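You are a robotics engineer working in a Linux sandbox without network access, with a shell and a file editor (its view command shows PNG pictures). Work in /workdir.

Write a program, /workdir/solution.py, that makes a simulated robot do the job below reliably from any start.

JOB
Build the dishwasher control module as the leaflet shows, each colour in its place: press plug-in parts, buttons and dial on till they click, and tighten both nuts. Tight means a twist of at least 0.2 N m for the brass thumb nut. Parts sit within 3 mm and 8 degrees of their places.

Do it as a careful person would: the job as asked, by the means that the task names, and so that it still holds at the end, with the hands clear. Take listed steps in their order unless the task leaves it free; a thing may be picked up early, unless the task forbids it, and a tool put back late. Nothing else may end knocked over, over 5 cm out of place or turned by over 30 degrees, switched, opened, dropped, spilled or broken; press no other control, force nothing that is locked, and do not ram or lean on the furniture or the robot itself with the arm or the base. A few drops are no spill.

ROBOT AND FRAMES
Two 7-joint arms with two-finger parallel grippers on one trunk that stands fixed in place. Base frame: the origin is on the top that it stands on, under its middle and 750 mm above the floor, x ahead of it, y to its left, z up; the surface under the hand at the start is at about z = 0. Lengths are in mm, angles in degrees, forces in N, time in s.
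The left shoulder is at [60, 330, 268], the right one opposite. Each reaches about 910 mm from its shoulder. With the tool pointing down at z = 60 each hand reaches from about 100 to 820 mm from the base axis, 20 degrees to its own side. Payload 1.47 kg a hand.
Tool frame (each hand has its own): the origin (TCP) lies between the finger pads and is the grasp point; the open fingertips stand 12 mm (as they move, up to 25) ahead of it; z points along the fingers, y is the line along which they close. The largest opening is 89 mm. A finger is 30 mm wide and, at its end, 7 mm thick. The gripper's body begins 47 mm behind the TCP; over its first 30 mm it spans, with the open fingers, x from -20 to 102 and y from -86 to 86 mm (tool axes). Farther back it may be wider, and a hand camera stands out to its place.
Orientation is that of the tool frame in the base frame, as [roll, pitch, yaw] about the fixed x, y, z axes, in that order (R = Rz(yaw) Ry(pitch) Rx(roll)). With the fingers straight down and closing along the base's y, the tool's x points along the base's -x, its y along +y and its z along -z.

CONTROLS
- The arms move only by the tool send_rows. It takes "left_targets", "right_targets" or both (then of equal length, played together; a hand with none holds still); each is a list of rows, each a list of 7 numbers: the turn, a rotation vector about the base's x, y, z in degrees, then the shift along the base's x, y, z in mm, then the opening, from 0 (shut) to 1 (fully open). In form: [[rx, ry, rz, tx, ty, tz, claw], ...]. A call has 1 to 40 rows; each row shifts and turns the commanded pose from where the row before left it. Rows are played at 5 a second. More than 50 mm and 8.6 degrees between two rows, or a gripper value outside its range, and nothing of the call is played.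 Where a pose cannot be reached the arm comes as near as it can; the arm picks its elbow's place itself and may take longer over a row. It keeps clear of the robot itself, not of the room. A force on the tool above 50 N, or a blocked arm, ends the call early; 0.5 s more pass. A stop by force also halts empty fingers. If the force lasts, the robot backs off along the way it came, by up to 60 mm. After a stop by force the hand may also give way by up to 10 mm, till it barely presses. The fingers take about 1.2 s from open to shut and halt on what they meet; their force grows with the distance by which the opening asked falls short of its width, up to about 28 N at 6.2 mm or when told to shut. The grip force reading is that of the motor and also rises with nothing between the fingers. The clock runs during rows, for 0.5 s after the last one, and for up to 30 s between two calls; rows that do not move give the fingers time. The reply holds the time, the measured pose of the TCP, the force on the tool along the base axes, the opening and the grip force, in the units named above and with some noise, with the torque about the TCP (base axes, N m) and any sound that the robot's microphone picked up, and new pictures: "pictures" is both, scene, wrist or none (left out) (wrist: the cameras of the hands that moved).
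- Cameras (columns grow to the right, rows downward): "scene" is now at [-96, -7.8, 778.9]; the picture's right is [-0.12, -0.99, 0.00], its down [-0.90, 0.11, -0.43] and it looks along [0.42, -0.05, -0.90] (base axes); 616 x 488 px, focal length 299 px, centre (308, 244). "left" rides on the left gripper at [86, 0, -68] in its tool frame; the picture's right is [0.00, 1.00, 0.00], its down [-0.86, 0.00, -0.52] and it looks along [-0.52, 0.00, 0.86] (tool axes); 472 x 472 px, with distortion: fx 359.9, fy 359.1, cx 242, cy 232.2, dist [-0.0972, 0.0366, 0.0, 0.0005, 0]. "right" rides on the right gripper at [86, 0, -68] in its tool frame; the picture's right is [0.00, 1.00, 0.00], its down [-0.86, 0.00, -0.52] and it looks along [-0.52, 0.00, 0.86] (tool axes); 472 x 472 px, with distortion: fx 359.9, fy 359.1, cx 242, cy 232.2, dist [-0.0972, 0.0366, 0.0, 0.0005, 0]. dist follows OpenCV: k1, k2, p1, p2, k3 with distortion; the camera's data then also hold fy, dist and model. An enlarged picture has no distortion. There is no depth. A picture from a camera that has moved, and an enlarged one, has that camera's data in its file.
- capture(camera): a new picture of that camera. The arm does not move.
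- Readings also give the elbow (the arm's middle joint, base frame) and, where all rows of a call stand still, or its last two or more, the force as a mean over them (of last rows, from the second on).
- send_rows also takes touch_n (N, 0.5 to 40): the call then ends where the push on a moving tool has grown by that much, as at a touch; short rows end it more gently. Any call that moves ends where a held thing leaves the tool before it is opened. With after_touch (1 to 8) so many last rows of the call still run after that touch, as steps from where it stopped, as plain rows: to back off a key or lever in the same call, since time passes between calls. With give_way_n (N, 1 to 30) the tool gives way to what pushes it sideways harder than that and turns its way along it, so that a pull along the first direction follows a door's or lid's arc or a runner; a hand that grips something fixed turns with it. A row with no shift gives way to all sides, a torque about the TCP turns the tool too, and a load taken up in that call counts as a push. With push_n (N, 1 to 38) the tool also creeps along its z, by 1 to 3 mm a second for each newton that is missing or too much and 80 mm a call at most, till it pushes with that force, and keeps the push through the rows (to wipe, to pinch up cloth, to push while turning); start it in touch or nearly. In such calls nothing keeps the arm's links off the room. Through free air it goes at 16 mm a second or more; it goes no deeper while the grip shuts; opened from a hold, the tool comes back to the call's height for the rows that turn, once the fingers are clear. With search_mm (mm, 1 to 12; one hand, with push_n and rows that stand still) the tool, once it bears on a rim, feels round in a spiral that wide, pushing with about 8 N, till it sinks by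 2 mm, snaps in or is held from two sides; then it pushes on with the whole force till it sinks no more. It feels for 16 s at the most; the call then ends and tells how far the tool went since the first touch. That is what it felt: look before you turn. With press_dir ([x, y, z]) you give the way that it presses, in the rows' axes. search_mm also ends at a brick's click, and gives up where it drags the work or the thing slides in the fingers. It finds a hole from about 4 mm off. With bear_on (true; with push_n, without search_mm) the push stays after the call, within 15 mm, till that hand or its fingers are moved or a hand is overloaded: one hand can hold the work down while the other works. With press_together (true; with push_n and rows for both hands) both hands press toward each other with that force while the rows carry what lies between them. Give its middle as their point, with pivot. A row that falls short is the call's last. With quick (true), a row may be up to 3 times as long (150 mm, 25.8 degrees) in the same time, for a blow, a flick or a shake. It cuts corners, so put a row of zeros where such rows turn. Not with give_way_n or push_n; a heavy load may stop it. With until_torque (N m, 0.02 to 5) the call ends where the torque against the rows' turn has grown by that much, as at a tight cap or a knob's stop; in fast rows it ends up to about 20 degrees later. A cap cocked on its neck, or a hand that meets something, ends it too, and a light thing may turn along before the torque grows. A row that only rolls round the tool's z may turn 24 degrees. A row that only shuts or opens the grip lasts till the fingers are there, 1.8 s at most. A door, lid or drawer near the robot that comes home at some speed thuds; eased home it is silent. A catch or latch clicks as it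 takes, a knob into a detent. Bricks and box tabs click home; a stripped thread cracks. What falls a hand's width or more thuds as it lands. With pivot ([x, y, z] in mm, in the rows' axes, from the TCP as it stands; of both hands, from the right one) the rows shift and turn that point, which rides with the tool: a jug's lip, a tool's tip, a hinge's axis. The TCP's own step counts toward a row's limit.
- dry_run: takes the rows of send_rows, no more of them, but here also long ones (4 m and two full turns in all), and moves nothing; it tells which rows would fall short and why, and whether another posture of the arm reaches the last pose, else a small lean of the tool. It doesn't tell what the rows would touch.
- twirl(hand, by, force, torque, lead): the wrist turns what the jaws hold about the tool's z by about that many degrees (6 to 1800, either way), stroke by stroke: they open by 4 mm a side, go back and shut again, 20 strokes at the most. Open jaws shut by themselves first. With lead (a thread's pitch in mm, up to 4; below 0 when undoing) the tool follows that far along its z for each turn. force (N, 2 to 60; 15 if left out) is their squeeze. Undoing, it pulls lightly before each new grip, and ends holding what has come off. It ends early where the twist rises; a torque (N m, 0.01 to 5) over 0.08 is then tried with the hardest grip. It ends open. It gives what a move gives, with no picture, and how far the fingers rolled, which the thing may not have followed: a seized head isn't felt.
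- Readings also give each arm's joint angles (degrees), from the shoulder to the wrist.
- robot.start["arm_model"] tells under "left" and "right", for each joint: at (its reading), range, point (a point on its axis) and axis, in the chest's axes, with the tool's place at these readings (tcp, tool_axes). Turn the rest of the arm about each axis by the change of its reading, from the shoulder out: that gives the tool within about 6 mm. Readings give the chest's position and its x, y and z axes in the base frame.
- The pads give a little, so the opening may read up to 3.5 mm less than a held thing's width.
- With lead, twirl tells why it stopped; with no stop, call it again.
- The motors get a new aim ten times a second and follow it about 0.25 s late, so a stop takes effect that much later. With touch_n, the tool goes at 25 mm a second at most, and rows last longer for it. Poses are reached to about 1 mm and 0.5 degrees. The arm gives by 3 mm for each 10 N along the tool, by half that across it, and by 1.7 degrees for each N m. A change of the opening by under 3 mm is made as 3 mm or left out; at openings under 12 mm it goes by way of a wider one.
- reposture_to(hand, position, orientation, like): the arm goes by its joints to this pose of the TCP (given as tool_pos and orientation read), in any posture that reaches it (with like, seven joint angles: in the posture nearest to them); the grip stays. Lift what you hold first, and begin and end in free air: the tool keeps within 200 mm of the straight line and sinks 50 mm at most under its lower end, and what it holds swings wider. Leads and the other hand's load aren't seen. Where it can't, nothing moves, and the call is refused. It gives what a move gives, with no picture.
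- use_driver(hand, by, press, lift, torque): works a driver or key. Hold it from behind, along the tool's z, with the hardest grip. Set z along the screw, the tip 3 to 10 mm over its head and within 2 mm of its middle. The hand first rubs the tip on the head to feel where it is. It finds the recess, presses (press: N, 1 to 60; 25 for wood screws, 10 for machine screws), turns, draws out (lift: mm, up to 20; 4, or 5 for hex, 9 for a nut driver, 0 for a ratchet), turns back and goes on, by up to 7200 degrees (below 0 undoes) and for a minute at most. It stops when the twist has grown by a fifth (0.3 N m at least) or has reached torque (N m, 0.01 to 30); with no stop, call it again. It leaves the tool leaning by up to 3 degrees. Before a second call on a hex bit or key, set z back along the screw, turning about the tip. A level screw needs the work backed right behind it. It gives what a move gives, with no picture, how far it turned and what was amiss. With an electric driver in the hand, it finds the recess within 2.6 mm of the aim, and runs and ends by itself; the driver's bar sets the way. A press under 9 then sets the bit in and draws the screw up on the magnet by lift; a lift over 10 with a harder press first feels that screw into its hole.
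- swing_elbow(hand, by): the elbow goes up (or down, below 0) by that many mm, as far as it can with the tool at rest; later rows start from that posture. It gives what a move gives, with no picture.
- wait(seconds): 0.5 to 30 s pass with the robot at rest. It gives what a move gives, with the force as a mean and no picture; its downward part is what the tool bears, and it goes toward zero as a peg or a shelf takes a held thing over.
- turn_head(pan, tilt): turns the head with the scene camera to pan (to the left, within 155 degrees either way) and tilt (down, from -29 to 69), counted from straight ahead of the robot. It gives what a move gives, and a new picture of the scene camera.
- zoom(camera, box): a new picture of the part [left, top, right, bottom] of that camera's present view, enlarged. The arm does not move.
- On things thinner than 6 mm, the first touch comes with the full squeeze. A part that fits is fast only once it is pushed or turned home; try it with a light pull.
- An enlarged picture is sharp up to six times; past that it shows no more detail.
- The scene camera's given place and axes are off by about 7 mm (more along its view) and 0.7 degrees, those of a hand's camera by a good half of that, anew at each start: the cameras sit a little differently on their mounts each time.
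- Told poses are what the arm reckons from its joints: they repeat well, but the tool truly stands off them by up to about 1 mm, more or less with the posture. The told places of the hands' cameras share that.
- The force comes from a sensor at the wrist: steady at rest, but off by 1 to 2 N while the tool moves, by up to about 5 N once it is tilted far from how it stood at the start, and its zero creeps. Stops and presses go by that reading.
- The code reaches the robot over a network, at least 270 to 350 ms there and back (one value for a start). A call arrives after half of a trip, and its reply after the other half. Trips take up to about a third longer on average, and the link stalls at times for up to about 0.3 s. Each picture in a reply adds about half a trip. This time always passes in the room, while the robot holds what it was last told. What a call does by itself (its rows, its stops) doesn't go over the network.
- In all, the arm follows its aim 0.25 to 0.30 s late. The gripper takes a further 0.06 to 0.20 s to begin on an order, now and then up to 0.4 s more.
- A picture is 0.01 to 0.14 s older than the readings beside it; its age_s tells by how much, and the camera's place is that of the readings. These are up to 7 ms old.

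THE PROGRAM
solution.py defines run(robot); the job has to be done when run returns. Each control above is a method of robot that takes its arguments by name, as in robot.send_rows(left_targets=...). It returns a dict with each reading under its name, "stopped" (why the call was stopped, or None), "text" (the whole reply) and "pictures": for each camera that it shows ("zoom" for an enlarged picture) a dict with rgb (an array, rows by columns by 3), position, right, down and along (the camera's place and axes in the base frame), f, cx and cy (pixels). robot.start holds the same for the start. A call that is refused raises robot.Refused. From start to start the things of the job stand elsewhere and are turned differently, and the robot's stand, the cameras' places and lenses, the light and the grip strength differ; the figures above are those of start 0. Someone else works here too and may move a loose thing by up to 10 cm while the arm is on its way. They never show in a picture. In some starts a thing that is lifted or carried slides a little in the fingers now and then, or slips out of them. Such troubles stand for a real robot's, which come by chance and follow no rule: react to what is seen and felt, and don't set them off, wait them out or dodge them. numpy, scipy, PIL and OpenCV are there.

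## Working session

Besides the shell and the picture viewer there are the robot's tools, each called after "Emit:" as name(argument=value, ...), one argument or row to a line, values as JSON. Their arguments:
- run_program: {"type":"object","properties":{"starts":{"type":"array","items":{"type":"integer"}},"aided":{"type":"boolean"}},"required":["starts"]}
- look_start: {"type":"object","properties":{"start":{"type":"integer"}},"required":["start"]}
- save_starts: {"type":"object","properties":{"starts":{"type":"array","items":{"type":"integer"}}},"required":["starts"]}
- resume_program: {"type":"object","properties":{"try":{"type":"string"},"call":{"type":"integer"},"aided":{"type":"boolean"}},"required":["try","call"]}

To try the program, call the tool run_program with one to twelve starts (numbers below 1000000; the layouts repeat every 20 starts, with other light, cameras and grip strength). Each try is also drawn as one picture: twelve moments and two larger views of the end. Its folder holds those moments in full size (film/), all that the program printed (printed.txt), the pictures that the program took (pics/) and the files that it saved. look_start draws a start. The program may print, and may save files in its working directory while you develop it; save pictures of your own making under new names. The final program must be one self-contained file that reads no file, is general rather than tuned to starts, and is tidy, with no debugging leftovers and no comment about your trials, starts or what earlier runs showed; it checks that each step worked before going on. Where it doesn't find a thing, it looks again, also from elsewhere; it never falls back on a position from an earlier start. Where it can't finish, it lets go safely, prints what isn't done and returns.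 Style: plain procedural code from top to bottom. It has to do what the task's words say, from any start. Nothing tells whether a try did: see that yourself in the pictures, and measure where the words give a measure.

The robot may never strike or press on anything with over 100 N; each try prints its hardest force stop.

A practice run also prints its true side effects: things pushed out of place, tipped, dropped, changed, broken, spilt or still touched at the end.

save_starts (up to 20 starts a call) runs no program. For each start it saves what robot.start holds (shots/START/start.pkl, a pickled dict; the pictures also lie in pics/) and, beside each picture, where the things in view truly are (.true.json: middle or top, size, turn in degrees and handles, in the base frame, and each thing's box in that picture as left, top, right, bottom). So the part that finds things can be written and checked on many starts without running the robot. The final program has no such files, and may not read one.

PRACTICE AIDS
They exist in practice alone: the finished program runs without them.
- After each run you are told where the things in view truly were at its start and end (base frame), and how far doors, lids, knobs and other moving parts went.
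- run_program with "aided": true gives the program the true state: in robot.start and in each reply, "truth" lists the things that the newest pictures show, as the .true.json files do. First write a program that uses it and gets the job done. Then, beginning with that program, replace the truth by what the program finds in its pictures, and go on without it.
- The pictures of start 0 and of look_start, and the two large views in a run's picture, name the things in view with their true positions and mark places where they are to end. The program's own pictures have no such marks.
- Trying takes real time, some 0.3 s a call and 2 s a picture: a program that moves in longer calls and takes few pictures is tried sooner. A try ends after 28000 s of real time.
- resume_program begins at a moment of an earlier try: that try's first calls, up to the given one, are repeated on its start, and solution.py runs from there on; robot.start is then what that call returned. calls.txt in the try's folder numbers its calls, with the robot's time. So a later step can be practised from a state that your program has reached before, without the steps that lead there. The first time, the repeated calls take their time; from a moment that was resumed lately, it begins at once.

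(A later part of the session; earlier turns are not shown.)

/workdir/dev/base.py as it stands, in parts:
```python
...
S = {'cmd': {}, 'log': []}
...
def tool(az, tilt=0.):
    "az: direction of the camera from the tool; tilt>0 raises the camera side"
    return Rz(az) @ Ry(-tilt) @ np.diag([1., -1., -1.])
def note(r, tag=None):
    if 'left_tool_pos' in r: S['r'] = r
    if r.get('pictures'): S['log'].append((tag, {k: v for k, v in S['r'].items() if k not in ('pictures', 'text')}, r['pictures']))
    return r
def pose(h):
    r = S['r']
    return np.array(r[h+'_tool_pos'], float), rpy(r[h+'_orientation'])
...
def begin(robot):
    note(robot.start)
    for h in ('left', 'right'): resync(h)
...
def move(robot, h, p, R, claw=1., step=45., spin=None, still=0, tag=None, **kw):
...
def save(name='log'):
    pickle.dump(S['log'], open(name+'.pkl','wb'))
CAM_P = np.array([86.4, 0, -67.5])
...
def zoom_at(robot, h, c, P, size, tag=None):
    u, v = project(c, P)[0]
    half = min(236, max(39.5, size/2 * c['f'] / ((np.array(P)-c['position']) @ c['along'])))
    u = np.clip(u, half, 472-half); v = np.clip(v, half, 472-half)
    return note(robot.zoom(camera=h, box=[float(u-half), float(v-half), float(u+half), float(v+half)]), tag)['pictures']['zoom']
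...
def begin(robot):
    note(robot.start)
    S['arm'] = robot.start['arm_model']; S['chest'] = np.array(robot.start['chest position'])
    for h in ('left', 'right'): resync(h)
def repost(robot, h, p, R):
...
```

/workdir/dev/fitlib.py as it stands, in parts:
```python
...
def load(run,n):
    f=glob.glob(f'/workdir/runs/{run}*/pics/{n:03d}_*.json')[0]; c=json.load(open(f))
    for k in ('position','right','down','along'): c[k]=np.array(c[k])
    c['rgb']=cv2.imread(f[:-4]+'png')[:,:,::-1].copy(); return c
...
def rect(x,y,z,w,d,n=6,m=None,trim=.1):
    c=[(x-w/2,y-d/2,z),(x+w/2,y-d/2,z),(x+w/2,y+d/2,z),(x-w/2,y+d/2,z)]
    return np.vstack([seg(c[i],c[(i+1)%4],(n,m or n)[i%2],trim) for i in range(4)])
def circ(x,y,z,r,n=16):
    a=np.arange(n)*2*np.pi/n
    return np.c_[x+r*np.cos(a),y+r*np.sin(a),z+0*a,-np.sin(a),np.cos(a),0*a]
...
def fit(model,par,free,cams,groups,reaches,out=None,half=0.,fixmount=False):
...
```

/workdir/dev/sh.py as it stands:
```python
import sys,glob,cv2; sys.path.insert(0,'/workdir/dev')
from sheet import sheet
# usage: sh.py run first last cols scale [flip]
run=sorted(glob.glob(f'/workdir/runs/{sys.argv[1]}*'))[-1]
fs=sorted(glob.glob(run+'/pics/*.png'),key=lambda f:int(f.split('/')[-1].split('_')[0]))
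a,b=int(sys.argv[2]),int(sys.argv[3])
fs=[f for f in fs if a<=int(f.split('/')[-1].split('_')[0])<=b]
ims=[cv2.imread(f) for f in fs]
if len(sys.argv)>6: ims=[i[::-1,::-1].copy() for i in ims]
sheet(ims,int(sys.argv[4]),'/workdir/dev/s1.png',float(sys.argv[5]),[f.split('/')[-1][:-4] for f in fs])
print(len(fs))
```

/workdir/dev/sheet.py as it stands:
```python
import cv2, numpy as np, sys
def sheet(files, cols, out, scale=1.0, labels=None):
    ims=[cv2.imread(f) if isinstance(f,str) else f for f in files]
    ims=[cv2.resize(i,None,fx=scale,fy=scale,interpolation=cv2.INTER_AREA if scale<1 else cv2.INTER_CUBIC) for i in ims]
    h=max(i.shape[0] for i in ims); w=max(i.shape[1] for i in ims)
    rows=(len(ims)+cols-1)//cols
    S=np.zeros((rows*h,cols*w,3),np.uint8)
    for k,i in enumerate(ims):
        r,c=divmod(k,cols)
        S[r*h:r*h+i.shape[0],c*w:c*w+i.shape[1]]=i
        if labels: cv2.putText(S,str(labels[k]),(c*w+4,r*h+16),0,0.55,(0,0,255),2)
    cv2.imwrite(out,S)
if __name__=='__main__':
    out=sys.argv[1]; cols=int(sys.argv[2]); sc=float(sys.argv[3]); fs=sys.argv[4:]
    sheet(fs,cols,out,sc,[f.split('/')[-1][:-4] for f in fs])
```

View /workdir/dev/s1.png

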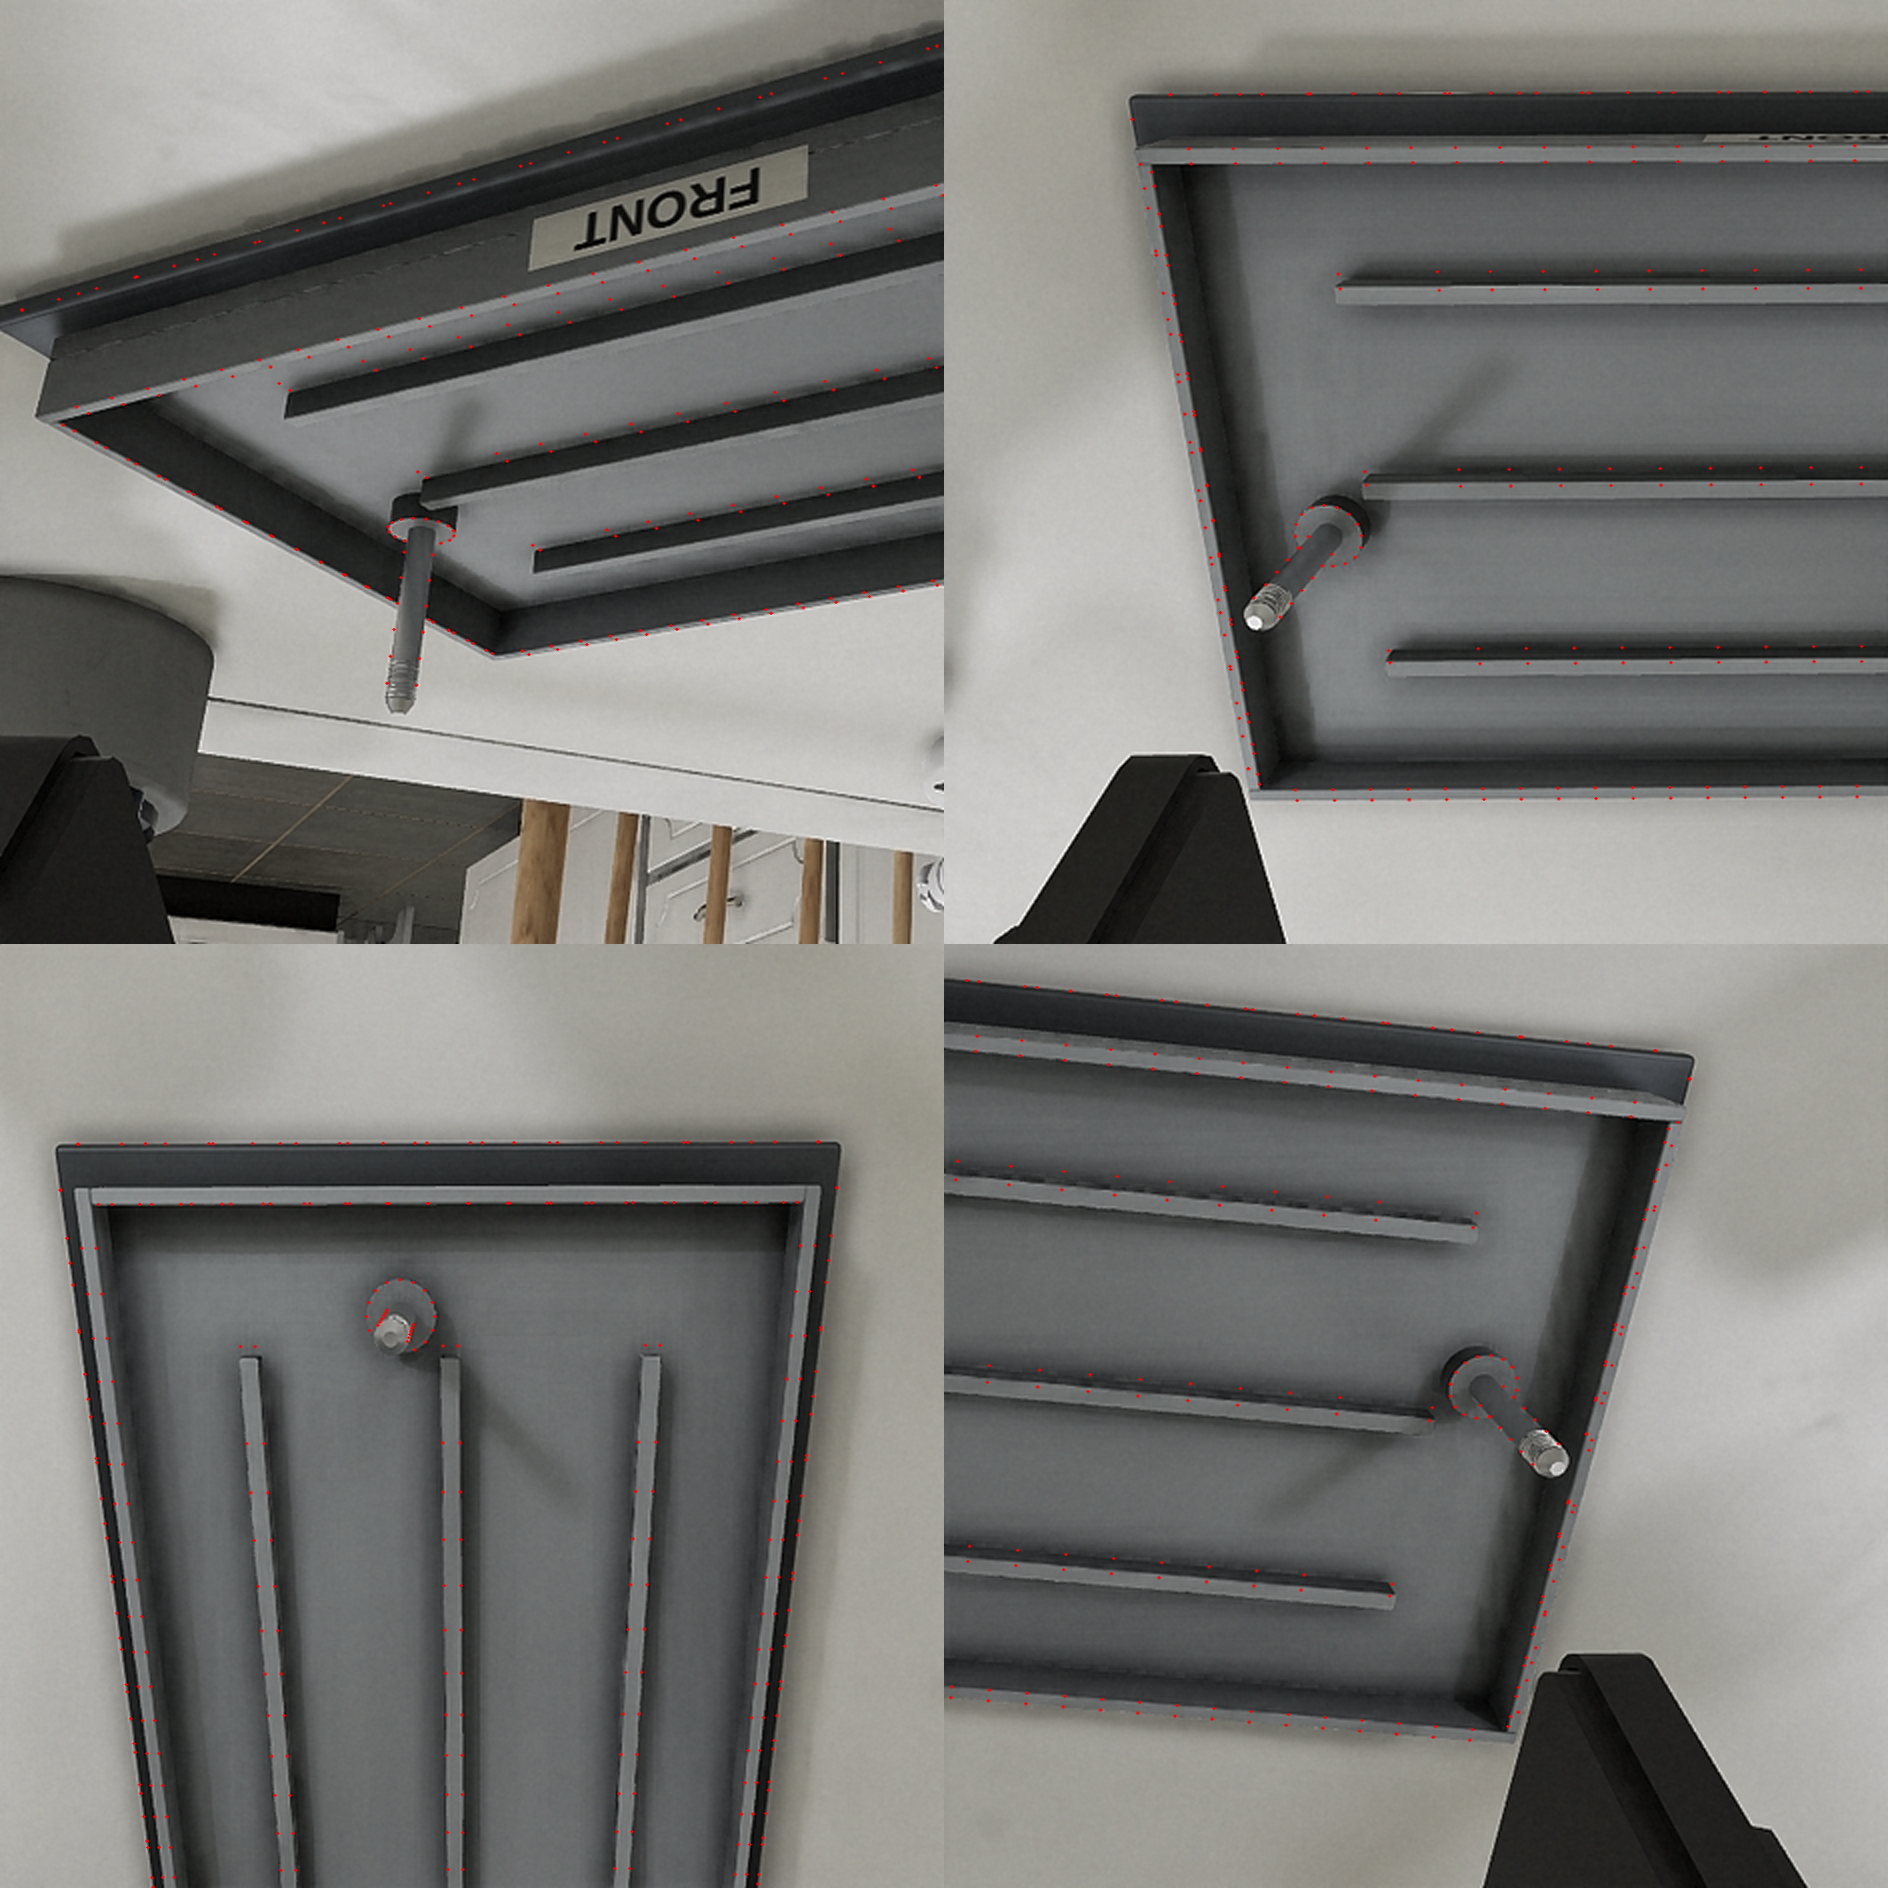

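```bash
cd /workdir/dev; cat > fh2.py <<'E'
exec(open('fh.py').read().split("p=fit(outline")[0])
p=pickle.load(open('ph.pkl','rb')); p.update(oz=-.5,bt=6,wh=24,ow=264,od=144,iw=256,id=136,rl=200,rw=4,rh=16,ry=42,bh=18)
p=fit(model,p,[k for k in p if k not in ('fl','lw','lz0','lz1','tr','sh','bt')],cams,groups,[2,1.5,1,.7,.6],out=[3,5,7,11],half=.5)
pickle.dump(p,open('ph2.pkl','wb'))
import shutil; shutil.copy('s1.png','s2.png')
par=dict(ox=276,oy=-477,oz=8,yaw=-88,**{f'm{i}':p[f'm{i}'] for i in range(6)},t=26,hx=108,hy=10,hr=3.5,s0=-90,s1=-62,s2=-34,s3=-6,s4=92,sy=-42,sr=6,wx=42,wy=-42,ww=44,wd=17,gx=0,gy=8,gw=96,gd=12,gh=42)
def model(p,eye):
    E=[rect(0,0,p['t'],264,144,30,18,.03),rect(0,0,0,264,144,20,12,.03),rect(p['wx'],p['wy'],p['t'],p['ww'],p['wd'],6,3),rect(p['gx'],p['gy'],p['gh'],p['gw'],p['gd'],14,4)]
    E+=[circ(s*p['hx'],p['hy'],p['t'],p['hr'],12) for s in (-1,1)]+[circ(p[f's{k}'],p['sy'],p['t'],p['sr'],16) for k in range(5)]
    return np.vstack(E),[(0,0,264,144,0,p['t']),(p['gx'],p['gy'],p['gw'],p['gd'],0,p['gh'])]
cams=[load('004',n) for n in (19,20)]+[load('006',n) for n in (64,65,69,70,74,75,78,79)]
groups=[0,0,1,1,2,2,3,3,4,4]
p=fit(model,par,['ox','oy','yaw','t'],cams,groups,[4,3,2],half=.5)
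p=fit(model,p,list(p),cams,groups,[2,1.5,1,.7,.6],out=[2,4,7,8],half=.5)
pickle.dump(p,open('pf.pkl','wb'))
a=cv2.imread('s1.png');b=cv2.imread('s2.png'); a=(255*(a/255.)**.6).astype(np.uint8)
cv2.imwrite('s1.png',np.vstack([a[:944],b[:944]]))
E
time python3 fh2.py
```

```text
med px [0.13 0.09 0.17 0.19 0.16 0.18 0.16 0.14 0.13 0.12 0.13 0.2  0.15]
{'ox': 260.56, 'oy': -117.02, 'oz': -0.18, 'yaw': 144.17, 'm0': 1.9, 'm1': 0.49, 'm2': -3.69, 'm3': 0.43, 'm4': 0.34, 'm5': 0.2, 'ow': 264.18, 'od': 144.08, 'wh': 23.83, 'iw': 258.67, 'id': 138.48, 'rl': 199.87, 'rw': 3.81, 'rh': 17.84, 'ry': 42.08, 'hx': 108.21, 'hy': 10.01, 'br': 7.03, 'bh': 18.04, 'sr': 2.96}
[[-0.07  0.01 -0.12 -0.18 -0.03 -0.  ]
 [ 0.21 -0.11 -0.04  0.15  0.01  0.05]
 [ 0.03 -0.18  0.04  0.04  0.14  0.06]
 [-0.05  0.04 -0.05 -0.14  0.08  0.01]
 [-0.05  0.31  0.18  0.21 -0.07 -0.03]
 [-0.05 -0.07 -0.05 -0.05 -0.13 -0.08]]
med px [0.92 0.61 0.48 0.41 0.42 0.3  0.62 0.47 0.53 0.29]
{'ox': 275.8, 'oy': -476.34, 'yaw': -88.48, 't': 26.4}
[[-0.12  0.26  0.12 -0.11 -0.04  0.01]
 [-0.1   0.09  0.27  0.12 -0.02 -0.  ]
 [ 0.03  0.21  0.06 -0.07  0.04  0.01]
 [ 0.02  0.08  0.36 -0.   -0.03 -0.04]
 [ 0.01  0.31 -0.62 -0.04 -0.02 -0.  ]]
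med px [0.15 0.2  0.11 0.1  0.2  0.18 0.09 0.18 0.13 0.1 ]
{'ox': 276.13, 'oy': -476.52, 'oz': 8.32, 'yaw': -88.53, 'm0': 2.14, 'm1': 0.62, 'm2': -3.2, 'm3': 0.43, 'm4': 0.27, 'm5': 0.23, 't': 25.51, 'hx': 108.0, 'hy': 9.97, 'hr': 3.44, 's0': -90.01, 's1': -62.0, 's2': -33.99, 's3': -6.01, 's4': 91.99, 'sy': -41.99, 'sr': 6.34, 'wx': 41.97, 'wy': -41.83, 'ww': 43.95, 'wd': 17.54, 'gx': 0.09, 'gy': 8.15, 'gw': 95.08, 'gd': 11.38, 'gh': 40.01}
[[-0.07  0.14  0.12 -0.14 -0.05  0.03]
 [ 0.01 -0.05  0.08  0.22  0.01 -0.02]
 [ 0.08 -0.23  0.17 -0.1   0.12  0.05]
 [ 0.09  0.04  0.05  0.08 -0.06 -0.06]
 [-0.09  0.1  -0.45 -0.06 -0.02 -0.  ]]
real	0m35.654s
user	0m42.453s
sys	0m0.300s
```

View /workdir/dev/s1.png

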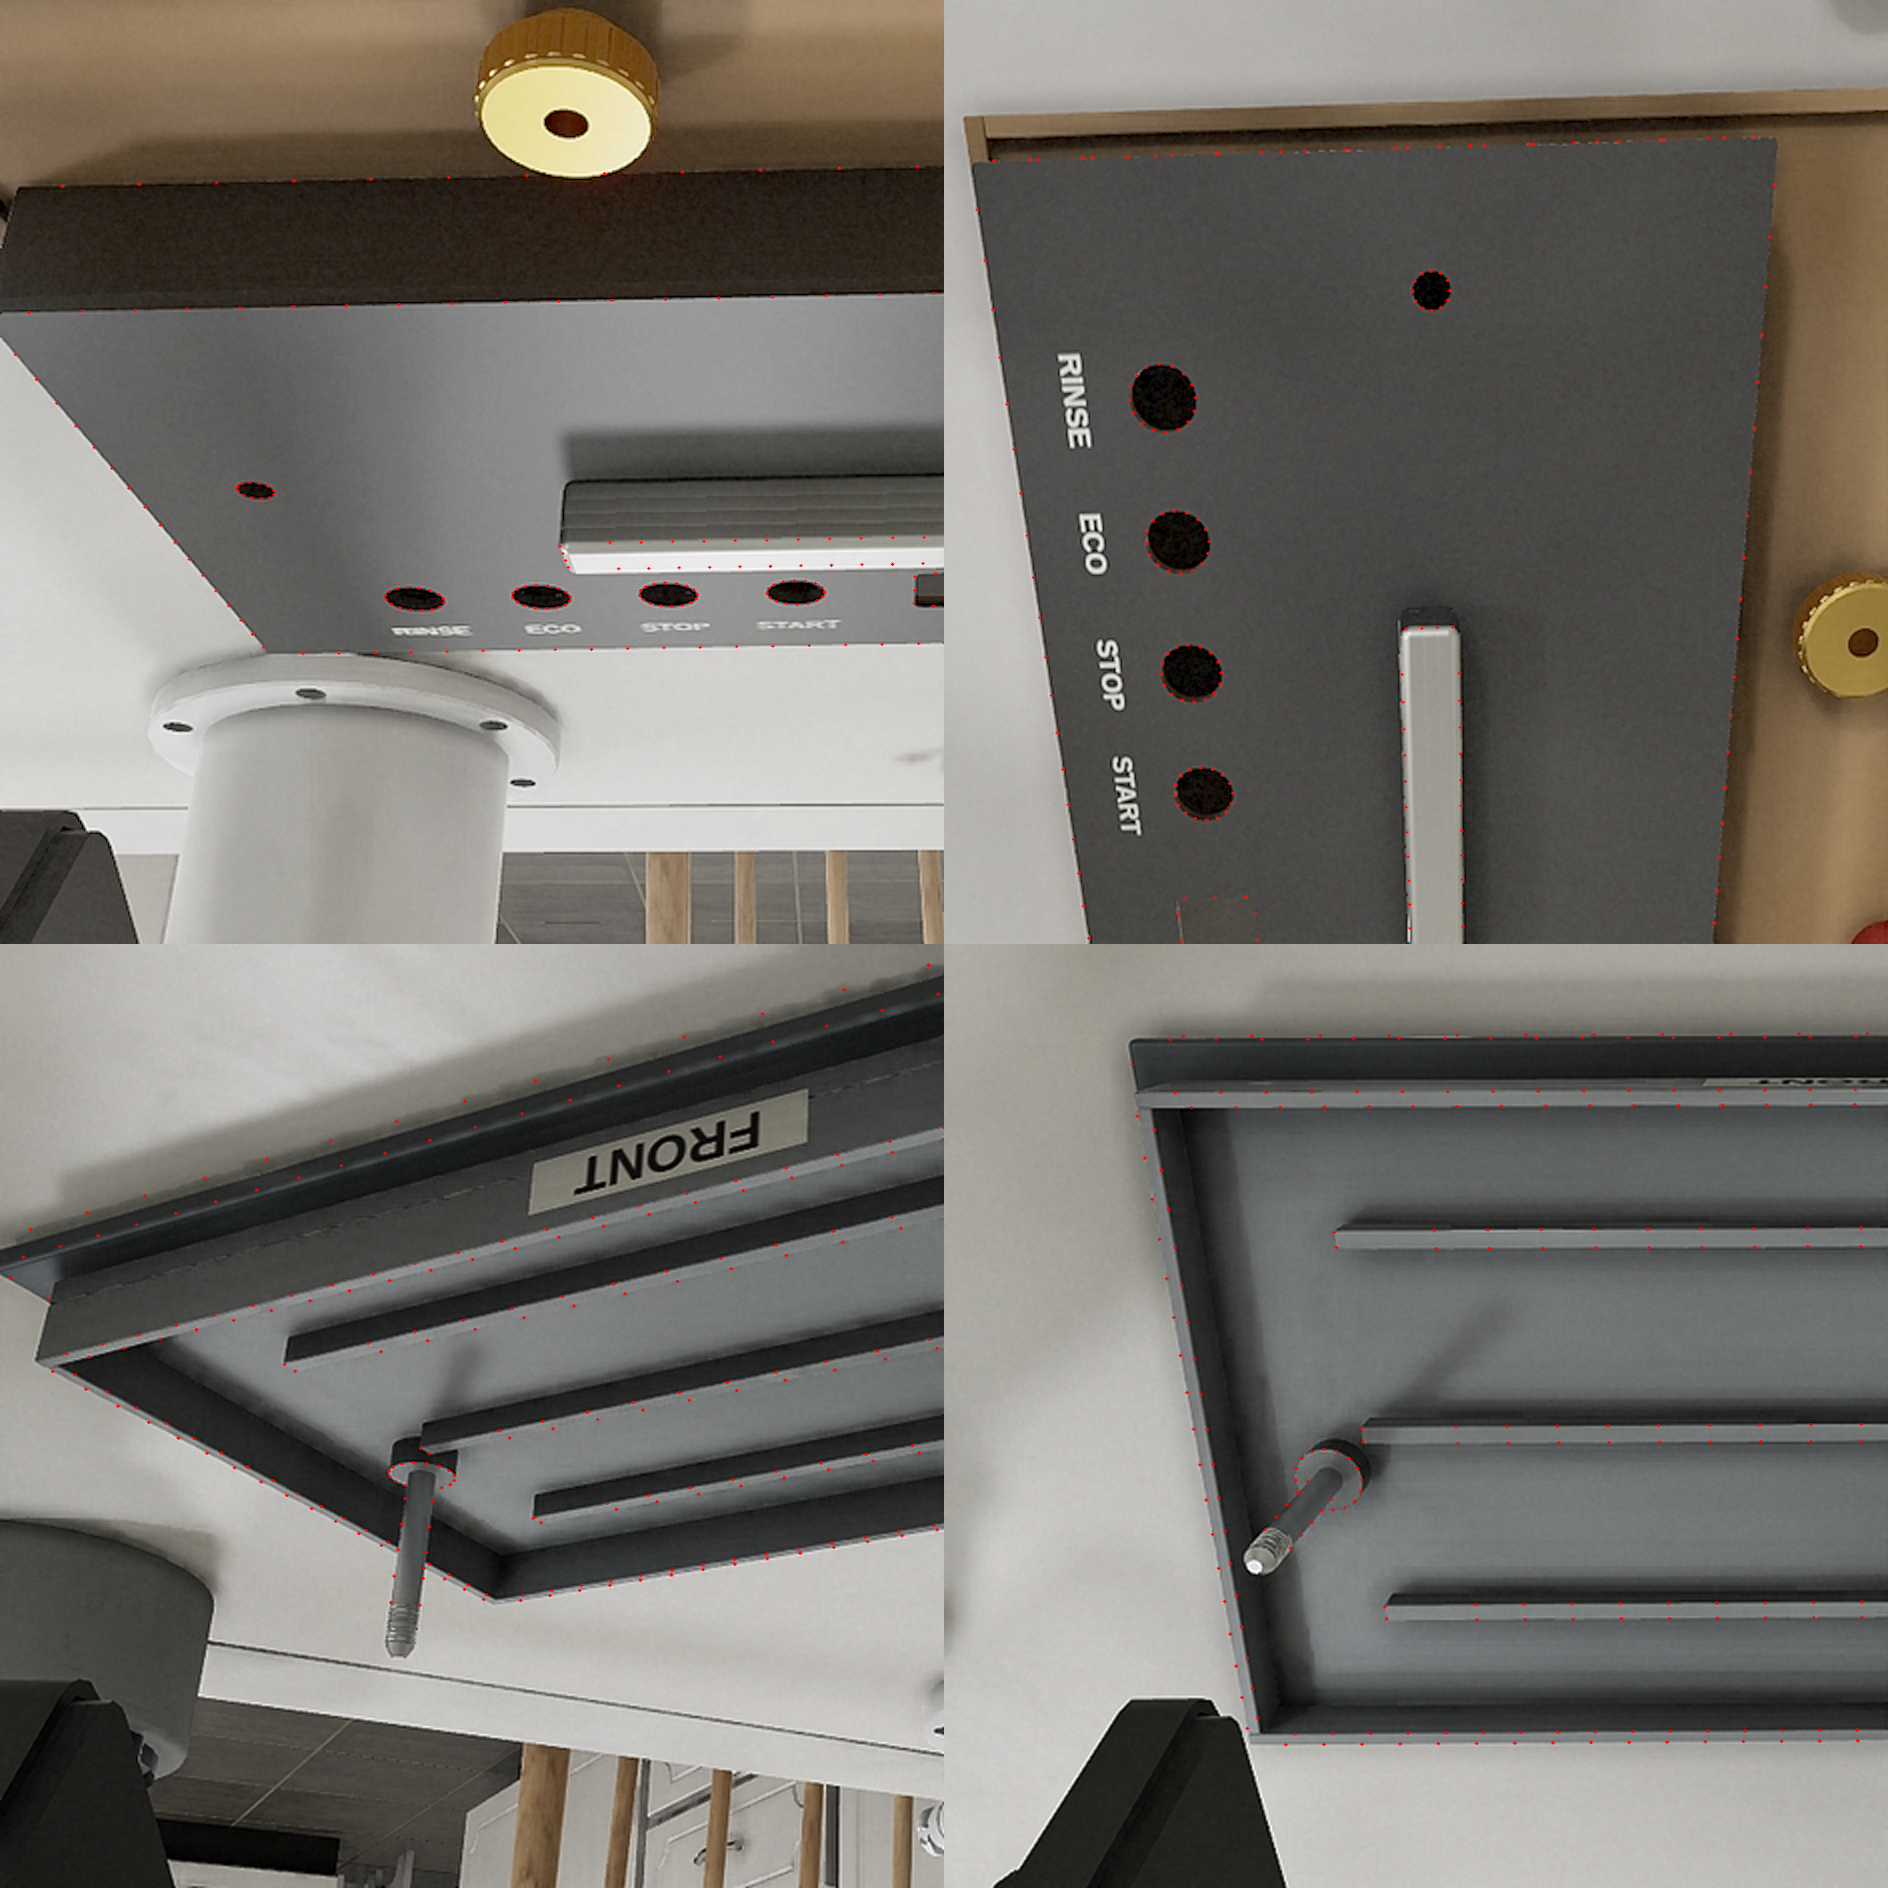

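```bash
cd /workdir; cat > dev/e5.py <<'E'
def shot(robot, h, tag):
    r = robot.capture(camera=h); c = r['pictures'][h]; c['truth'] = r.get('truth'); note(r, tag); return c
def run(robot):
    begin(robot)
    for h in ('left', 'right'):
        p, R = pose(h)
        move(robot, h, [310, np.clip(p[1], 250, 550) if h == 'left' else np.clip(p[1], -330, -150), 330], R)
    for h, ys in (('left', (300, 560)), ('right', (-550, -270, 10))):
        R = tool(0, 25)
        for k, y in enumerate(ys):
            p = np.array([310, y, 400]) - R @ CAM_P
            if k == 0: repost(robot, h, p, R)
            else: move(robot, h, p, R, still=1)
            c = shot(robot, h, 'survey')
            if y in (300, -270):
                zoom_at(robot, h, c, [400, y, 10], 260, 'half')
                note(robot.zoom(camera=h, box=[0, 290, 160, 450]), 'finger')
                note(robot.zoom(camera=h, box=[312, 290, 472, 450]), 'finger')
        move(robot, h, p, R, .25, still=6)
        note(robot.zoom(camera=h, box=[160, 290, 320, 450]), 'finger')
        print(S['r'].get('truth'))
    save()
E
cat dev/base.py dev/e5.py > solution.py
```

```text
(no output)
```

Emit:
run_program(
  starts=[0,4,7],
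  aided=true,
)

```text
start 0: the program ran to its end; ended at 33 s after 22 calls; force stops 0; side effects: none; picture: runs/007_start0/film.png
truly, at the start (base frame, mm): control housing middle [261.0, -117.0, 30.0], turned 144.0 degrees; green circuit board middle [251.0, 290.0, 30.0], turned -90.0 degrees; control fascia middle [276.0, -477.0, 29.0], turned -88.0 degrees; plug-in relay middle [421.0, 462.0, 8.0], turned 74.0 degrees; plug-in relay middle [349.0, 342.0, 19.0], turned -90.0 degrees; plug-in relay middle [349.0, 290.0, 19.0], turned -90.0 degrees; round board fuse middle [344.0, 224.0, 14.0], turned -179.0 degrees; round board fuse middle [349.0, 186.0, 17.0], turned -90.0 degrees; timer display middle [364.0, 474.0, 11.0], turned -47.0 degrees; board buzzer middle [397.0, 320.0, 17.0], turned -90.0 degrees; white coding plug middle [397.0, 182.0, 17.0], turned -90.0 degrees; blue coding plug middle [157.0, 270.0, 6.0], turned -89.0 degrees; yellow coding plug middle [399.0, 239.0, 14.0], turned 139.0 degrees; brass thumb nut middle [420.0, -376.0, 16.0], turned -88.0 degrees; brass thumb nut middle [377.0, -441.0, 16.0], turned -90.0 degrees; blue button cap middle [384.0, -600.0, 15.0], turned 21.0 degrees
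truly, at the end (base frame, mm): control housing middle [261.0, -117.0, 30.0], turned 144.0 degrees; green circuit board middle [251.0, 290.0, 30.0], turned -90.0 degrees; control fascia middle [276.0, -477.0, 29.0], turned -88.0 degrees; plug-in relay middle [421.0, 462.0, 8.0], turned 74.0 degrees; plug-in relay middle [349.0, 342.0, 19.0], turned -90.0 degrees; plug-in relay middle [349.0, 290.0, 19.0], turned -90.0 degrees; round board fuse middle [344.0, 224.0, 14.0], turned -179.0 degrees; round board fuse middle [349.0, 186.0, 17.0], turned -90.0 degrees; timer display middle [364.0, 474.0, 11.0], turned -47.0 degrees; board buzzer middle [397.0, 320.0, 17.0], turned -90.0 degrees; white coding plug middle [397.0, 182.0, 17.0], turned -90.0 degrees; blue coding plug middle [157.0, 270.0, 6.0], turned -89.0 degrees; yellow coding plug middle [399.0, 239.0, 14.0], turned 139.0 degrees; blue button cap middle [384.0, -600.0, 15.0], turned 21.0 degrees; white button cap middle [362.0, -305.0, 7.0], turned 177.0 degrees; red button cap middle [400.0, -528.0, 15.0], turned 141.0 degrees
 [260.22  10.   302.31] err [ 0.48 -0.8   0.09] [-0.09 -0.1  -0.04] stop None j [-0.8, -50.8, 54.7, 132.8, 23.2, 64.4, 40.7] F [-0.4, -0.3, -0.3] o 21.9 0.1
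     ["right joints allow a turn about the tool's z of: [150.0, -250.0]"]
[{'name': 'control housing', 'centre': [261.0, -117.0, 30.0], 'size': [280.0, 160.0, 59.0], 'yaw': 144.0, 'tilt': 0, 'foot_top_z': [0.0, 59.0]}, {'name': 'green circuit board', 'centre': [251.0, 290.0, 30.0], 'size': [240.0, 120.0, 43.0], 'yaw': -90.0, 'tilt': 0, 'foot_top_z': [8.0, 51.0]}, {'name': 'control fascia', 'centre': [276.0, -477.0, 29.0], 'size': [264.0, 144.0, 42.0], 'yaw': -88.0, 'tilt': 0, 'foot_top_z': [8.0, 50.0]}, {'name': 'plug-in relay', 'centre': [421.0, 462.0, 8.0], 'size': [20.0, 16.0, 22.0], 'yaw': 74.0, 'tilt': 90, 'foot_top_z': [0.0, 16.0]}, {'name': 'plug-in relay', 'centre': [349.0, 342.0, 19.0], 'size': [20.0, 16.0, 22.0], 'yaw': -90.0, 'tilt': 0, 'foot_top_z': [8.0, 30.0]}, {'name': 'plug-in relay', 'centre': [349.0, 290.0, 19.0], 'size': [20.0, 16.0, 22.0], 'yaw': -90.0, 'tilt': 0, 'foot_top_z': [8.0, 30.0]}, {'name': 'round board fuse', 'centre': [344.0, 224.0, 14.0], 'size': [12.0, 12.0, 18.0], 'yaw': -179.0, 'tilt': 90, 'foot_top_z': [8.0, 20.0]}, {'name': 'round board fuse', 'centre': [349.0, 186.0, 17.0], 'size': [12.0, 12.0, 18.0], 'yaw': -90.0, 'tilt': 0, 'foot_top_z': [8.0, 26.0]}, {'name': 'timer display', 'centre': [364.0, 474.0, 11.0], 'size': [46.0, 20.0, 22.0], 'yaw': -47.0, 'tilt': 0, 'foot_top_z': [0.0, 22.0]}, {'name': 'board buzzer', 'centre': [397.0, 320.0, 17.0], 'size': [18.0, 18.0, 17.0], 'yaw': -90.0, 'tilt': 0, 'foot_top_z': [8.0, 25.0]}, {'name': 'white coding plug', 'centre': [397.0, 182.0, 17.0], 'size': [14.0, 12.0, 18.0], 'yaw': -90.0, 'tilt': 0, 'foot_top_z': [8.0, 26.0]}, {'name': 'blue coding plug', 'centre': [157.0, 270.0, 6.0], 'size': [14.0, 12.0, 18.0], 'yaw': -89.0, 'tilt': 90, 'foot_top_z': [0.0, 12.0]}, {'name': 'yellow coding plug',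 'centre': [399.0, 239.0, 14.0], 'size': [14.0, 12.0, 18.0], 'yaw': 139.0, 'tilt': 90, 'foot_top_z': [8.0, 20.0]}, {'name': 'brass thumb nut', 'centre': [420.0, -376.0, 16.0], 'size': [26.0, 25.0, 15.0], 'yaw': -88.0, 'tilt': 0, 'foot_top_z': [8.0, 23.0]}, {'name': 'brass thumb nut', 'centre': [377.0, -441.0, 16.0], 'size': [26.0, 25.0, 15.0], 'yaw': -90.0, 'tilt': 0, 'foot_top_z': [8.0, 23.0]}, {'name': 'blue button cap', 'centre': [384.0, -600.0, 15.0], 'size': [18.0, 18.0, 13.0], 'yaw': 21.0, 'tilt': 0, 'foot_top_z': [8.0, 21.0]}]

start 4: the program ran to its end; ended at 35 s after 22 calls; force stops 0; side effects: none; picture: runs/007_start4/film.png
truly, at the start (base frame, mm): control housing middle [170.0, 59.0, 30.0], turned 77.0 degrees; green circuit board middle [201.0, 440.0, 30.0], turned -90.0 degrees; control fascia middle [220.0, -324.0, 29.0], turned -92.0 degrees; plug-in relay middle [282.0, 624.0, 8.0], turned 126.0 degrees; plug-in relay middle [299.0, 492.0, 19.0], turned -90.0 degrees; plug-in relay middle [299.0, 440.0, 19.0], turned -90.0 degrees; timer display middle [315.0, 546.0, 19.0], turned -45.0 degrees; board buzzer middle [347.0, 470.0, 17.0], turned -90.0 degrees; blue coding plug middle [429.0, 413.0, 6.0], turned -32.0 degrees; yellow coding plug middle [347.0, 376.0, 17.0], turned -90.0 degrees; spray bottle middle [550.0, -188.0, 135.0], turned 4.0 degrees; carrot top middle [517.0, -352.0, 12.0], turned -176.0 degrees; lemon peel middle [542.0, -389.0, 13.0], turned 64.0 degrees; scrap saucer middle [520.0, -378.0, 10.0], turned -26.0 degrees; celery stub middle [500.0, -391.0, 12.0], turned -56.0 degrees; fascia parts board middle [266.0, -326.0, 6.0], turned -92.0 degrees
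truly, at the end (base frame, mm): control housing middle [170.0, 59.0, 30.0], turned 77.0 degrees; green circuit board middle [201.0, 440.0, 30.0], turned -90.0 degrees; control fascia middle [220.0, -324.0, 29.0], turned -92.0 degrees; plug-in relay middle [282.0, 624.0, 8.0], turned 126.0 degrees; plug-in relay middle [299.0, 492.0, 19.0], turned -90.0 degrees; plug-in relay middle [299.0, 440.0, 19.0], turned -90.0 degrees; round board fuse middle [299.0, 388.0, 17.0], turned -90.0 degrees; round board fuse middle [299.0, 336.0, 17.0], turned -90.0 degrees; timer display middle [315.0, 546.0, 19.0], turned -45.0 degrees; board buzzer middle [347.0, 470.0, 17.0], turned -90.0 degrees; white coding plug middle [367.0, 338.0, 14.0], turned 164.0 degrees; blue coding plug middle [429.0, 413.0, 6.0], turned -32.0 degrees; yellow coding plug middle [347.0, 376.0, 17.0], turned -90.0 degrees; brass thumb nut middle [379.0, -98.0, 8.0], turned -93.0 degrees; brass thumb nut middle [329.0, -252.0, 16.0], turned -66.0 degrees; white button cap middle [319.0, -113.0, 7.0], turned -58.0 degrees
 right [260.22  10.   302.31] err [ 0.28 -0.1  -0.01] [ 0.18  0.1  -0.12] stop None j [-6.0, -56.5, 56.4, 132.2, 30.1, 67.4, 35.2] F [-0.1, 0.0, -0.6] o 22.4 0.1
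     ["right joints allow a turn about the tool's z of: [120.0, -250.0]"]
[{'name': 'control housing', 'centre': [170.0, 59.0, 30.0], 'size': [280.0, 160.0, 59.0], 'yaw': 77.0, 'tilt': 0, 'foot_top_z': [0.0, 59.0]}, {'name': 'green circuit board', 'centre': [201.0, 440.0, 30.0], 'size': [240.0, 120.0, 43.0], 'yaw': -90.0, 'tilt': 0, 'foot_top_z': [8.0, 51.0]}, {'name': 'control fascia', 'centre': [220.0, -324.0, 29.0], 'size': [264.0, 144.0, 42.0], 'yaw': -92.0, 'tilt': 0, 'foot_top_z': [8.0, 50.0]}, {'name': 'plug-in relay', 'centre': [282.0, 624.0, 8.0], 'size': [20.0, 16.0, 22.0], 'yaw': 126.0, 'tilt': 90, 'foot_top_z': [0.0, 16.0]}, {'name': 'plug-in relay', 'centre': [299.0, 492.0, 19.0], 'size': [20.0, 16.0, 22.0], 'yaw': -90.0, 'tilt': 0, 'foot_top_z': [8.0, 30.0]}, {'name': 'plug-in relay', 'centre': [299.0, 440.0, 19.0], 'size': [20.0, 16.0, 22.0], 'yaw': -90.0, 'tilt': 0, 'foot_top_z': [8.0, 30.0]}, {'name': 'round board fuse', 'centre': [299.0, 388.0, 17.0], 'size': [12.0, 12.0, 18.0], 'yaw': -90.0, 'tilt': 0, 'foot_top_z': [8.0, 26.0]}, {'name': 'round board fuse', 'centre': [299.0, 336.0, 17.0], 'size': [12.0, 12.0, 18.0], 'yaw': -90.0, 'tilt': 0, 'foot_top_z': [8.0, 26.0]}, {'name': 'timer display', 'centre': [315.0, 546.0, 19.0], 'size': [46.0, 20.0, 22.0], 'yaw': -45.0, 'tilt': 0, 'foot_top_z': [8.0, 30.0]}, {'name': 'board buzzer', 'centre': [347.0, 470.0, 17.0], 'size': [18.0, 18.0, 17.0], 'yaw': -90.0, 'tilt': 0, 'foot_top_z': [8.0, 25.0]}, {'name': 'white coding plug', 'centre': [367.0, 338.0, 14.0], 'size': [14.0, 12.0, 18.0], 'yaw': 164.0, 'tilt': 90, 'foot_top_z': [8.0, 20.0]}, {'name': 'blue coding plug', 'centre': [429.0, 413.0, 6.0], 'size': [14.0, 12.0, 18.0], 'yaw': -32.0, 'tilt': 90, 'foot_top_z': [0.0, 12.0]}, {'name': 'yellow coding plug',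 'centre': [347.0, 376.0, 17.0], 'size': [14.0, 12.0, 18.0], 'yaw': -90.0, 'tilt': 0, 'foot_top_z': [8.0, 26.0]}, {'name': 'brass thumb nut', 'centre': [379.0, -98.0, 8.0], 'size': [26.0, 25.0, 15.0], 'yaw': -93.0, 'tilt': 0, 'foot_top_z': [0.0, 15.0]}, {'name': 'brass thumb nut', 'centre': [329.0, -252.0, 16.0], 'size': [26.0, 25.0, 15.0], 'yaw': -66.0, 'tilt': 0, 'foot_top_z': [8.0, 23.0]}, {'name': 'white button cap', 'centre': [319.0, -113.0, 7.0], 'size': [18.0, 18.0, 13.0], 'yaw': -58.0, 'tilt': 0, 'foot_top_z': [0.0, 13.0]}]

start 7: the program ran to its end; ended at 33 s after 22 calls; force stops 0; side effects: none; picture: runs/007_start7/film.png
truly, at the start (base frame, mm): control housing middle [219.0, -116.0, 30.0], turned 170.0 degrees; green circuit board middle [251.0, 290.0, 30.0], turned -90.0 degrees; control fascia middle [259.0, -455.0, 29.0], turned -90.0 degrees; plug-in relay middle [310.0, 462.0, 8.0], turned 138.0 degrees; plug-in relay middle [349.0, 342.0, 19.0], turned -90.0 degrees; plug-in relay middle [490.0, 280.0, 8.0], turned 76.0 degrees; round board fuse middle [341.0, 180.0, 14.0], turned -32.0 degrees; round board fuse middle [370.0, 195.0, 14.0], turned 23.0 degrees; timer display middle [403.0, 484.0, 11.0], turned -60.0 degrees; board buzzer middle [397.0, 320.0, 17.0], turned -90.0 degrees; white coding plug middle [360.0, 223.0, 14.0], turned -12.0 degrees; blue coding plug middle [397.0, 270.0, 17.0], turned -90.0 degrees; yellow coding plug middle [397.0, 226.0, 17.0], turned -90.0 degrees; brass thumb nut middle [358.0, -384.0, 16.0], turned 178.0 degrees; brass thumb nut middle [416.0, -305.0, 10.0], turned -148.0 degrees; blue button cap middle [365.0, -533.0, 15.0], turned -90.0 degrees
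truly, at the end (base frame, mm): control housing middle [219.0, -116.0, 30.0], turned 170.0 degrees; green circuit board middle [251.0, 290.0, 30.0], turned -90.0 degrees; control fascia middle [259.0, -455.0, 29.0], turned -90.0 degrees; plug-in relay middle [310.0, 462.0, 8.0], turned 138.0 degrees; plug-in relay middle [349.0, 342.0, 19.0], turned -90.0 degrees; plug-in relay middle [490.0, 280.0, 8.0], turned 76.0 degrees; round board fuse middle [341.0, 180.0, 14.0], turned -32.0 degrees; round board fuse middle [370.0, 195.0, 14.0], turned 23.0 degrees; timer display middle [403.0, 484.0, 11.0], turned -60.0 degrees; board buzzer middle [397.0, 320.0, 17.0], turned -90.0 degrees; white coding plug middle [360.0, 223.0, 14.0], turned -12.0 degrees; blue coding plug middle [397.0, 270.0, 17.0], turned -90.0 degrees; yellow coding plug middle [397.0, 226.0, 17.0], turned -90.0 degrees; blue button cap middle [365.0, -533.0, 15.0], turned -90.0 degrees; white button cap middle [435.0, -256.0, 7.0], turned -58.0 degrees; red button cap middle [379.0, -480.0, 15.0], turned -21.0 degrees
t [260.22  10.   302.31] err [ 0.08 -0.3  -0.11] [0.09 0.   0.14] stop None j [-6.1, -56.9, 56.4, 132.3, 30.3, 67.6, 34.9] F [-1.1, -0.6, 0.4] o 22.4 0.0
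     ["right joints allow a turn about the tool's z of: [120.0, -250.0]"]
[{'name': 'control housing', 'centre': [219.0, -116.0, 30.0], 'size': [280.0, 160.0, 59.0], 'yaw': 170.0, 'tilt': 0, 'foot_top_z': [0.0, 59.0]}, {'name': 'green circuit board', 'centre': [251.0, 290.0, 30.0], 'size': [240.0, 120.0, 43.0], 'yaw': -90.0, 'tilt': 0, 'foot_top_z': [8.0, 51.0]}, {'name': 'control fascia', 'centre': [259.0, -455.0, 29.0], 'size': [264.0, 144.0, 42.0], 'yaw': -90.0, 'tilt': 0, 'foot_top_z': [8.0, 50.0]}, {'name': 'plug-in relay', 'centre': [310.0, 462.0, 8.0], 'size': [20.0, 16.0, 22.0], 'yaw': 138.0, 'tilt': 90, 'foot_top_z': [0.0, 16.0]}, {'name': 'plug-in relay', 'centre': [349.0, 342.0, 19.0], 'size': [20.0, 16.0, 22.0], 'yaw': -90.0, 'tilt': 0, 'foot_top_z': [8.0, 30.0]}, {'name': 'plug-in relay', 'centre': [490.0, 280.0, 8.0], 'size': [20.0, 16.0, 22.0], 'yaw': 76.0, 'tilt': 90, 'foot_top_z': [0.0, 16.0]}, {'name': 'round board fuse', 'centre': [341.0, 180.0, 14.0], 'size': [12.0, 12.0, 18.0], 'yaw': -32.0, 'tilt': 90, 'foot_top_z': [8.0, 20.0]}, {'name': 'round board fuse', 'centre': [370.0, 195.0, 14.0], 'size': [12.0, 12.0, 18.0], 'yaw': 23.0, 'tilt': 90, 'foot_top_z': [8.0, 20.0]}, {'name': 'timer display', 'centre': [403.0, 484.0, 11.0], 'size': [46.0, 20.0, 22.0], 'yaw': -60.0, 'tilt': 0, 'foot_top_z': [0.0, 22.0]}, {'name': 'board buzzer', 'centre': [397.0, 320.0, 17.0], 'size': [18.0, 18.0, 17.0], 'yaw': -90.0, 'tilt': 0, 'foot_top_z': [8.0, 25.0]}, {'name': 'white coding plug', 'centre': [360.0, 223.0, 14.0], 'size': [14.0, 12.0, 18.0], 'yaw': -12.0, 'tilt': 90, 'foot_top_z': [8.0, 20.0]}, {'name': 'blue coding plug', 'centre': [397.0, 270.0, 17.0], 'size': [14.0, 12.0, 18.0], 'yaw': -90.0, 'tilt': 0, 'foot_top_z': [8.0, 26.0]}, {'name': 'yellow coding plug',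 'centre': [397.0, 226.0, 17.0], 'size': [14.0, 12.0, 18.0], 'yaw': -90.0, 'tilt': 0, 'foot_top_z': [8.0, 26.0]}, {'name': 'brass thumb nut', 'centre': [358.0, -384.0, 16.0], 'size': [26.0, 25.0, 15.0], 'yaw': 178.0, 'tilt': 0, 'foot_top_z': [8.0, 23.0]}, {'name': 'brass thumb nut', 'centre': [416.0, -305.0, 10.0], 'size': [26.0, 25.0, 15.0], 'yaw': -148.0, 'tilt': 21, 'foot_top_z': [-3.0, 23.0]}, {'name': 'blue button cap', 'centre': [365.0, -533.0, 15.0], 'size': [18.0, 18.0, 13.0], 'yaw': -90.0, 'tilt': 0, 'foot_top_z': [8.0, 21.0]}]
```

```bash
cd /workdir; ls runs; cat runs/008*/printed.txt | cut -c1-250; python3 dev/sh.py 008 1 99 5 0.8
```

```text
002_start1
003_start0
004_start0
005_start0
006_start0
007_start0
007_start4
007_start7cat: 'runs/008*/printed.txt': No such file or directory
Traceback (most recent call last):
  File "/workdir/dev/sh.py", line 4, in <module>
    run=sorted(glob.glob(f'/workdir/runs/{sys.argv[1]}*'))[-1]
        ~~~~~~~~~~~~~~~~~~~~~~~~~~~~~~~~~~~~~~~~~~~~~~~~~~^^^^
IndexError: list index out of range
```

```bash
cd /workdir; cat runs/007_start7/printed.txt | grep -v '^ ' | cut -c1-170; python3 dev/sh.py 007_start7 1 99 5 0.8; ls -l --time-style=full-iso runs/007*/log.pkl
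```

```text
move left [310.  309.2 330. ] err [-0.3  0.6 -0.5] [ 0.  -0.2  0.1] stop None j [54.4, -55.4, -28.4, 135.9, -23.4, 95.3, -145.0] F [0.2, 0.0, 0.1] o 88.8 0.2
move right [ 310. -150.  330.] err [0.6 0.9 0.1] [0. 0. 0.] stop None j [35.2, -33.2, 0.5, 130.2, 0.2, 83.0, -144.4] F [0.0, 0.1, 0.3] o 88.8 0.1
repost left [260.22 300.   302.31] err [ 0.58  0.2  -0.21] [0. 0. 0.] want [ 16.31 -84.87   0.   162.58  -6.96  78.28  16.27] j [15.2, -84.8, 0.3, 162.6, -6.2, 78.0, 15.3
move left [260.22 560.   302.31] err [-0.42  0.1  -0.51] [-0.09  0.   -0.14] stop None j [8.6, -77.7, -44.0, 146.3, -37.6, 78.2, -14.8] F [0.2, -0.3, 0.1] o 88.8 0.0
move left [260.22 560.   302.31] err [-0.42  0.   -0.51] [ 0.  -0.  -0.1] stop None j [8.6, -77.7, -43.9, 146.3, -37.6, 78.1, -14.7] F [0.1, -0.2, 0.1] o 22.1 0.1
[{'name': 'control housing', 'centre': [219.0, -116.0, 30.0], 'size': [280.0, 160.0, 59.0], 'yaw': 170.0, 'tilt': 0, 'foot_top_z': [0.0, 59.0]}, {'name': 'green circuit b
repost right [ 260.22 -550.    302.31] err [ 0.18  0.3  -0.11] [ 0.09 -0.2  -0.16] want [-63.93 -48.72   0.   149.13  23.88  69.74 -70.36] j [-63.3, -48.8, -0.4, 149.3, 2
move right [ 260.22 -270.    302.31] err [ 0.08 -0.2   0.59] [ 0.09 -0.1   0.14] stop None j [-25.0, -92.2, 20.6, 159.8, 29.6, 87.1, -16.4] F [-0.8, -0.4, 0.4] o 88.8 0.0
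move right [260.22  10.   302.31] err [-0.02  0.   -0.11] [ 0.  -0.   0.1] stop None j [-6.1, -56.8, 56.5, 132.2, 30.2, 67.6, 34.9] F [-1.2, -0.7, 0.4] o 88.8 0.0
move right [260.22  10.   302.31] err [ 0.08 -0.3  -0.11] [0.09 0.   0.14] stop None j [-6.1, -56.9, 56.4, 132.3, 30.3, 67.6, 34.9] F [-1.1, -0.6, 0.4] o 22.4 0.0
[{'name': 'control housing', 'centre': [219.0, -116.0, 30.0], 'size': [280.0, 160.0, 59.0], 'yaw': 170.0, 'tilt': 0, 'foot_top_z': [0.0, 59.0]}, {'name': 'green circuit b
13
-rw-r--r-- 1 agent agent 10976405 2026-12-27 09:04:55.255143238 +0000 runs/007_start0/log.pkl
-rw-r--r-- 1 agent agent 10976015 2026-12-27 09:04:59.915143434 +0000 runs/007_start4/log.pkl
-rw-r--r-- 1 agent agent 10976371 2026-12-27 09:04:51.363143074 +0000 runs/007_start7/log.pkl
```

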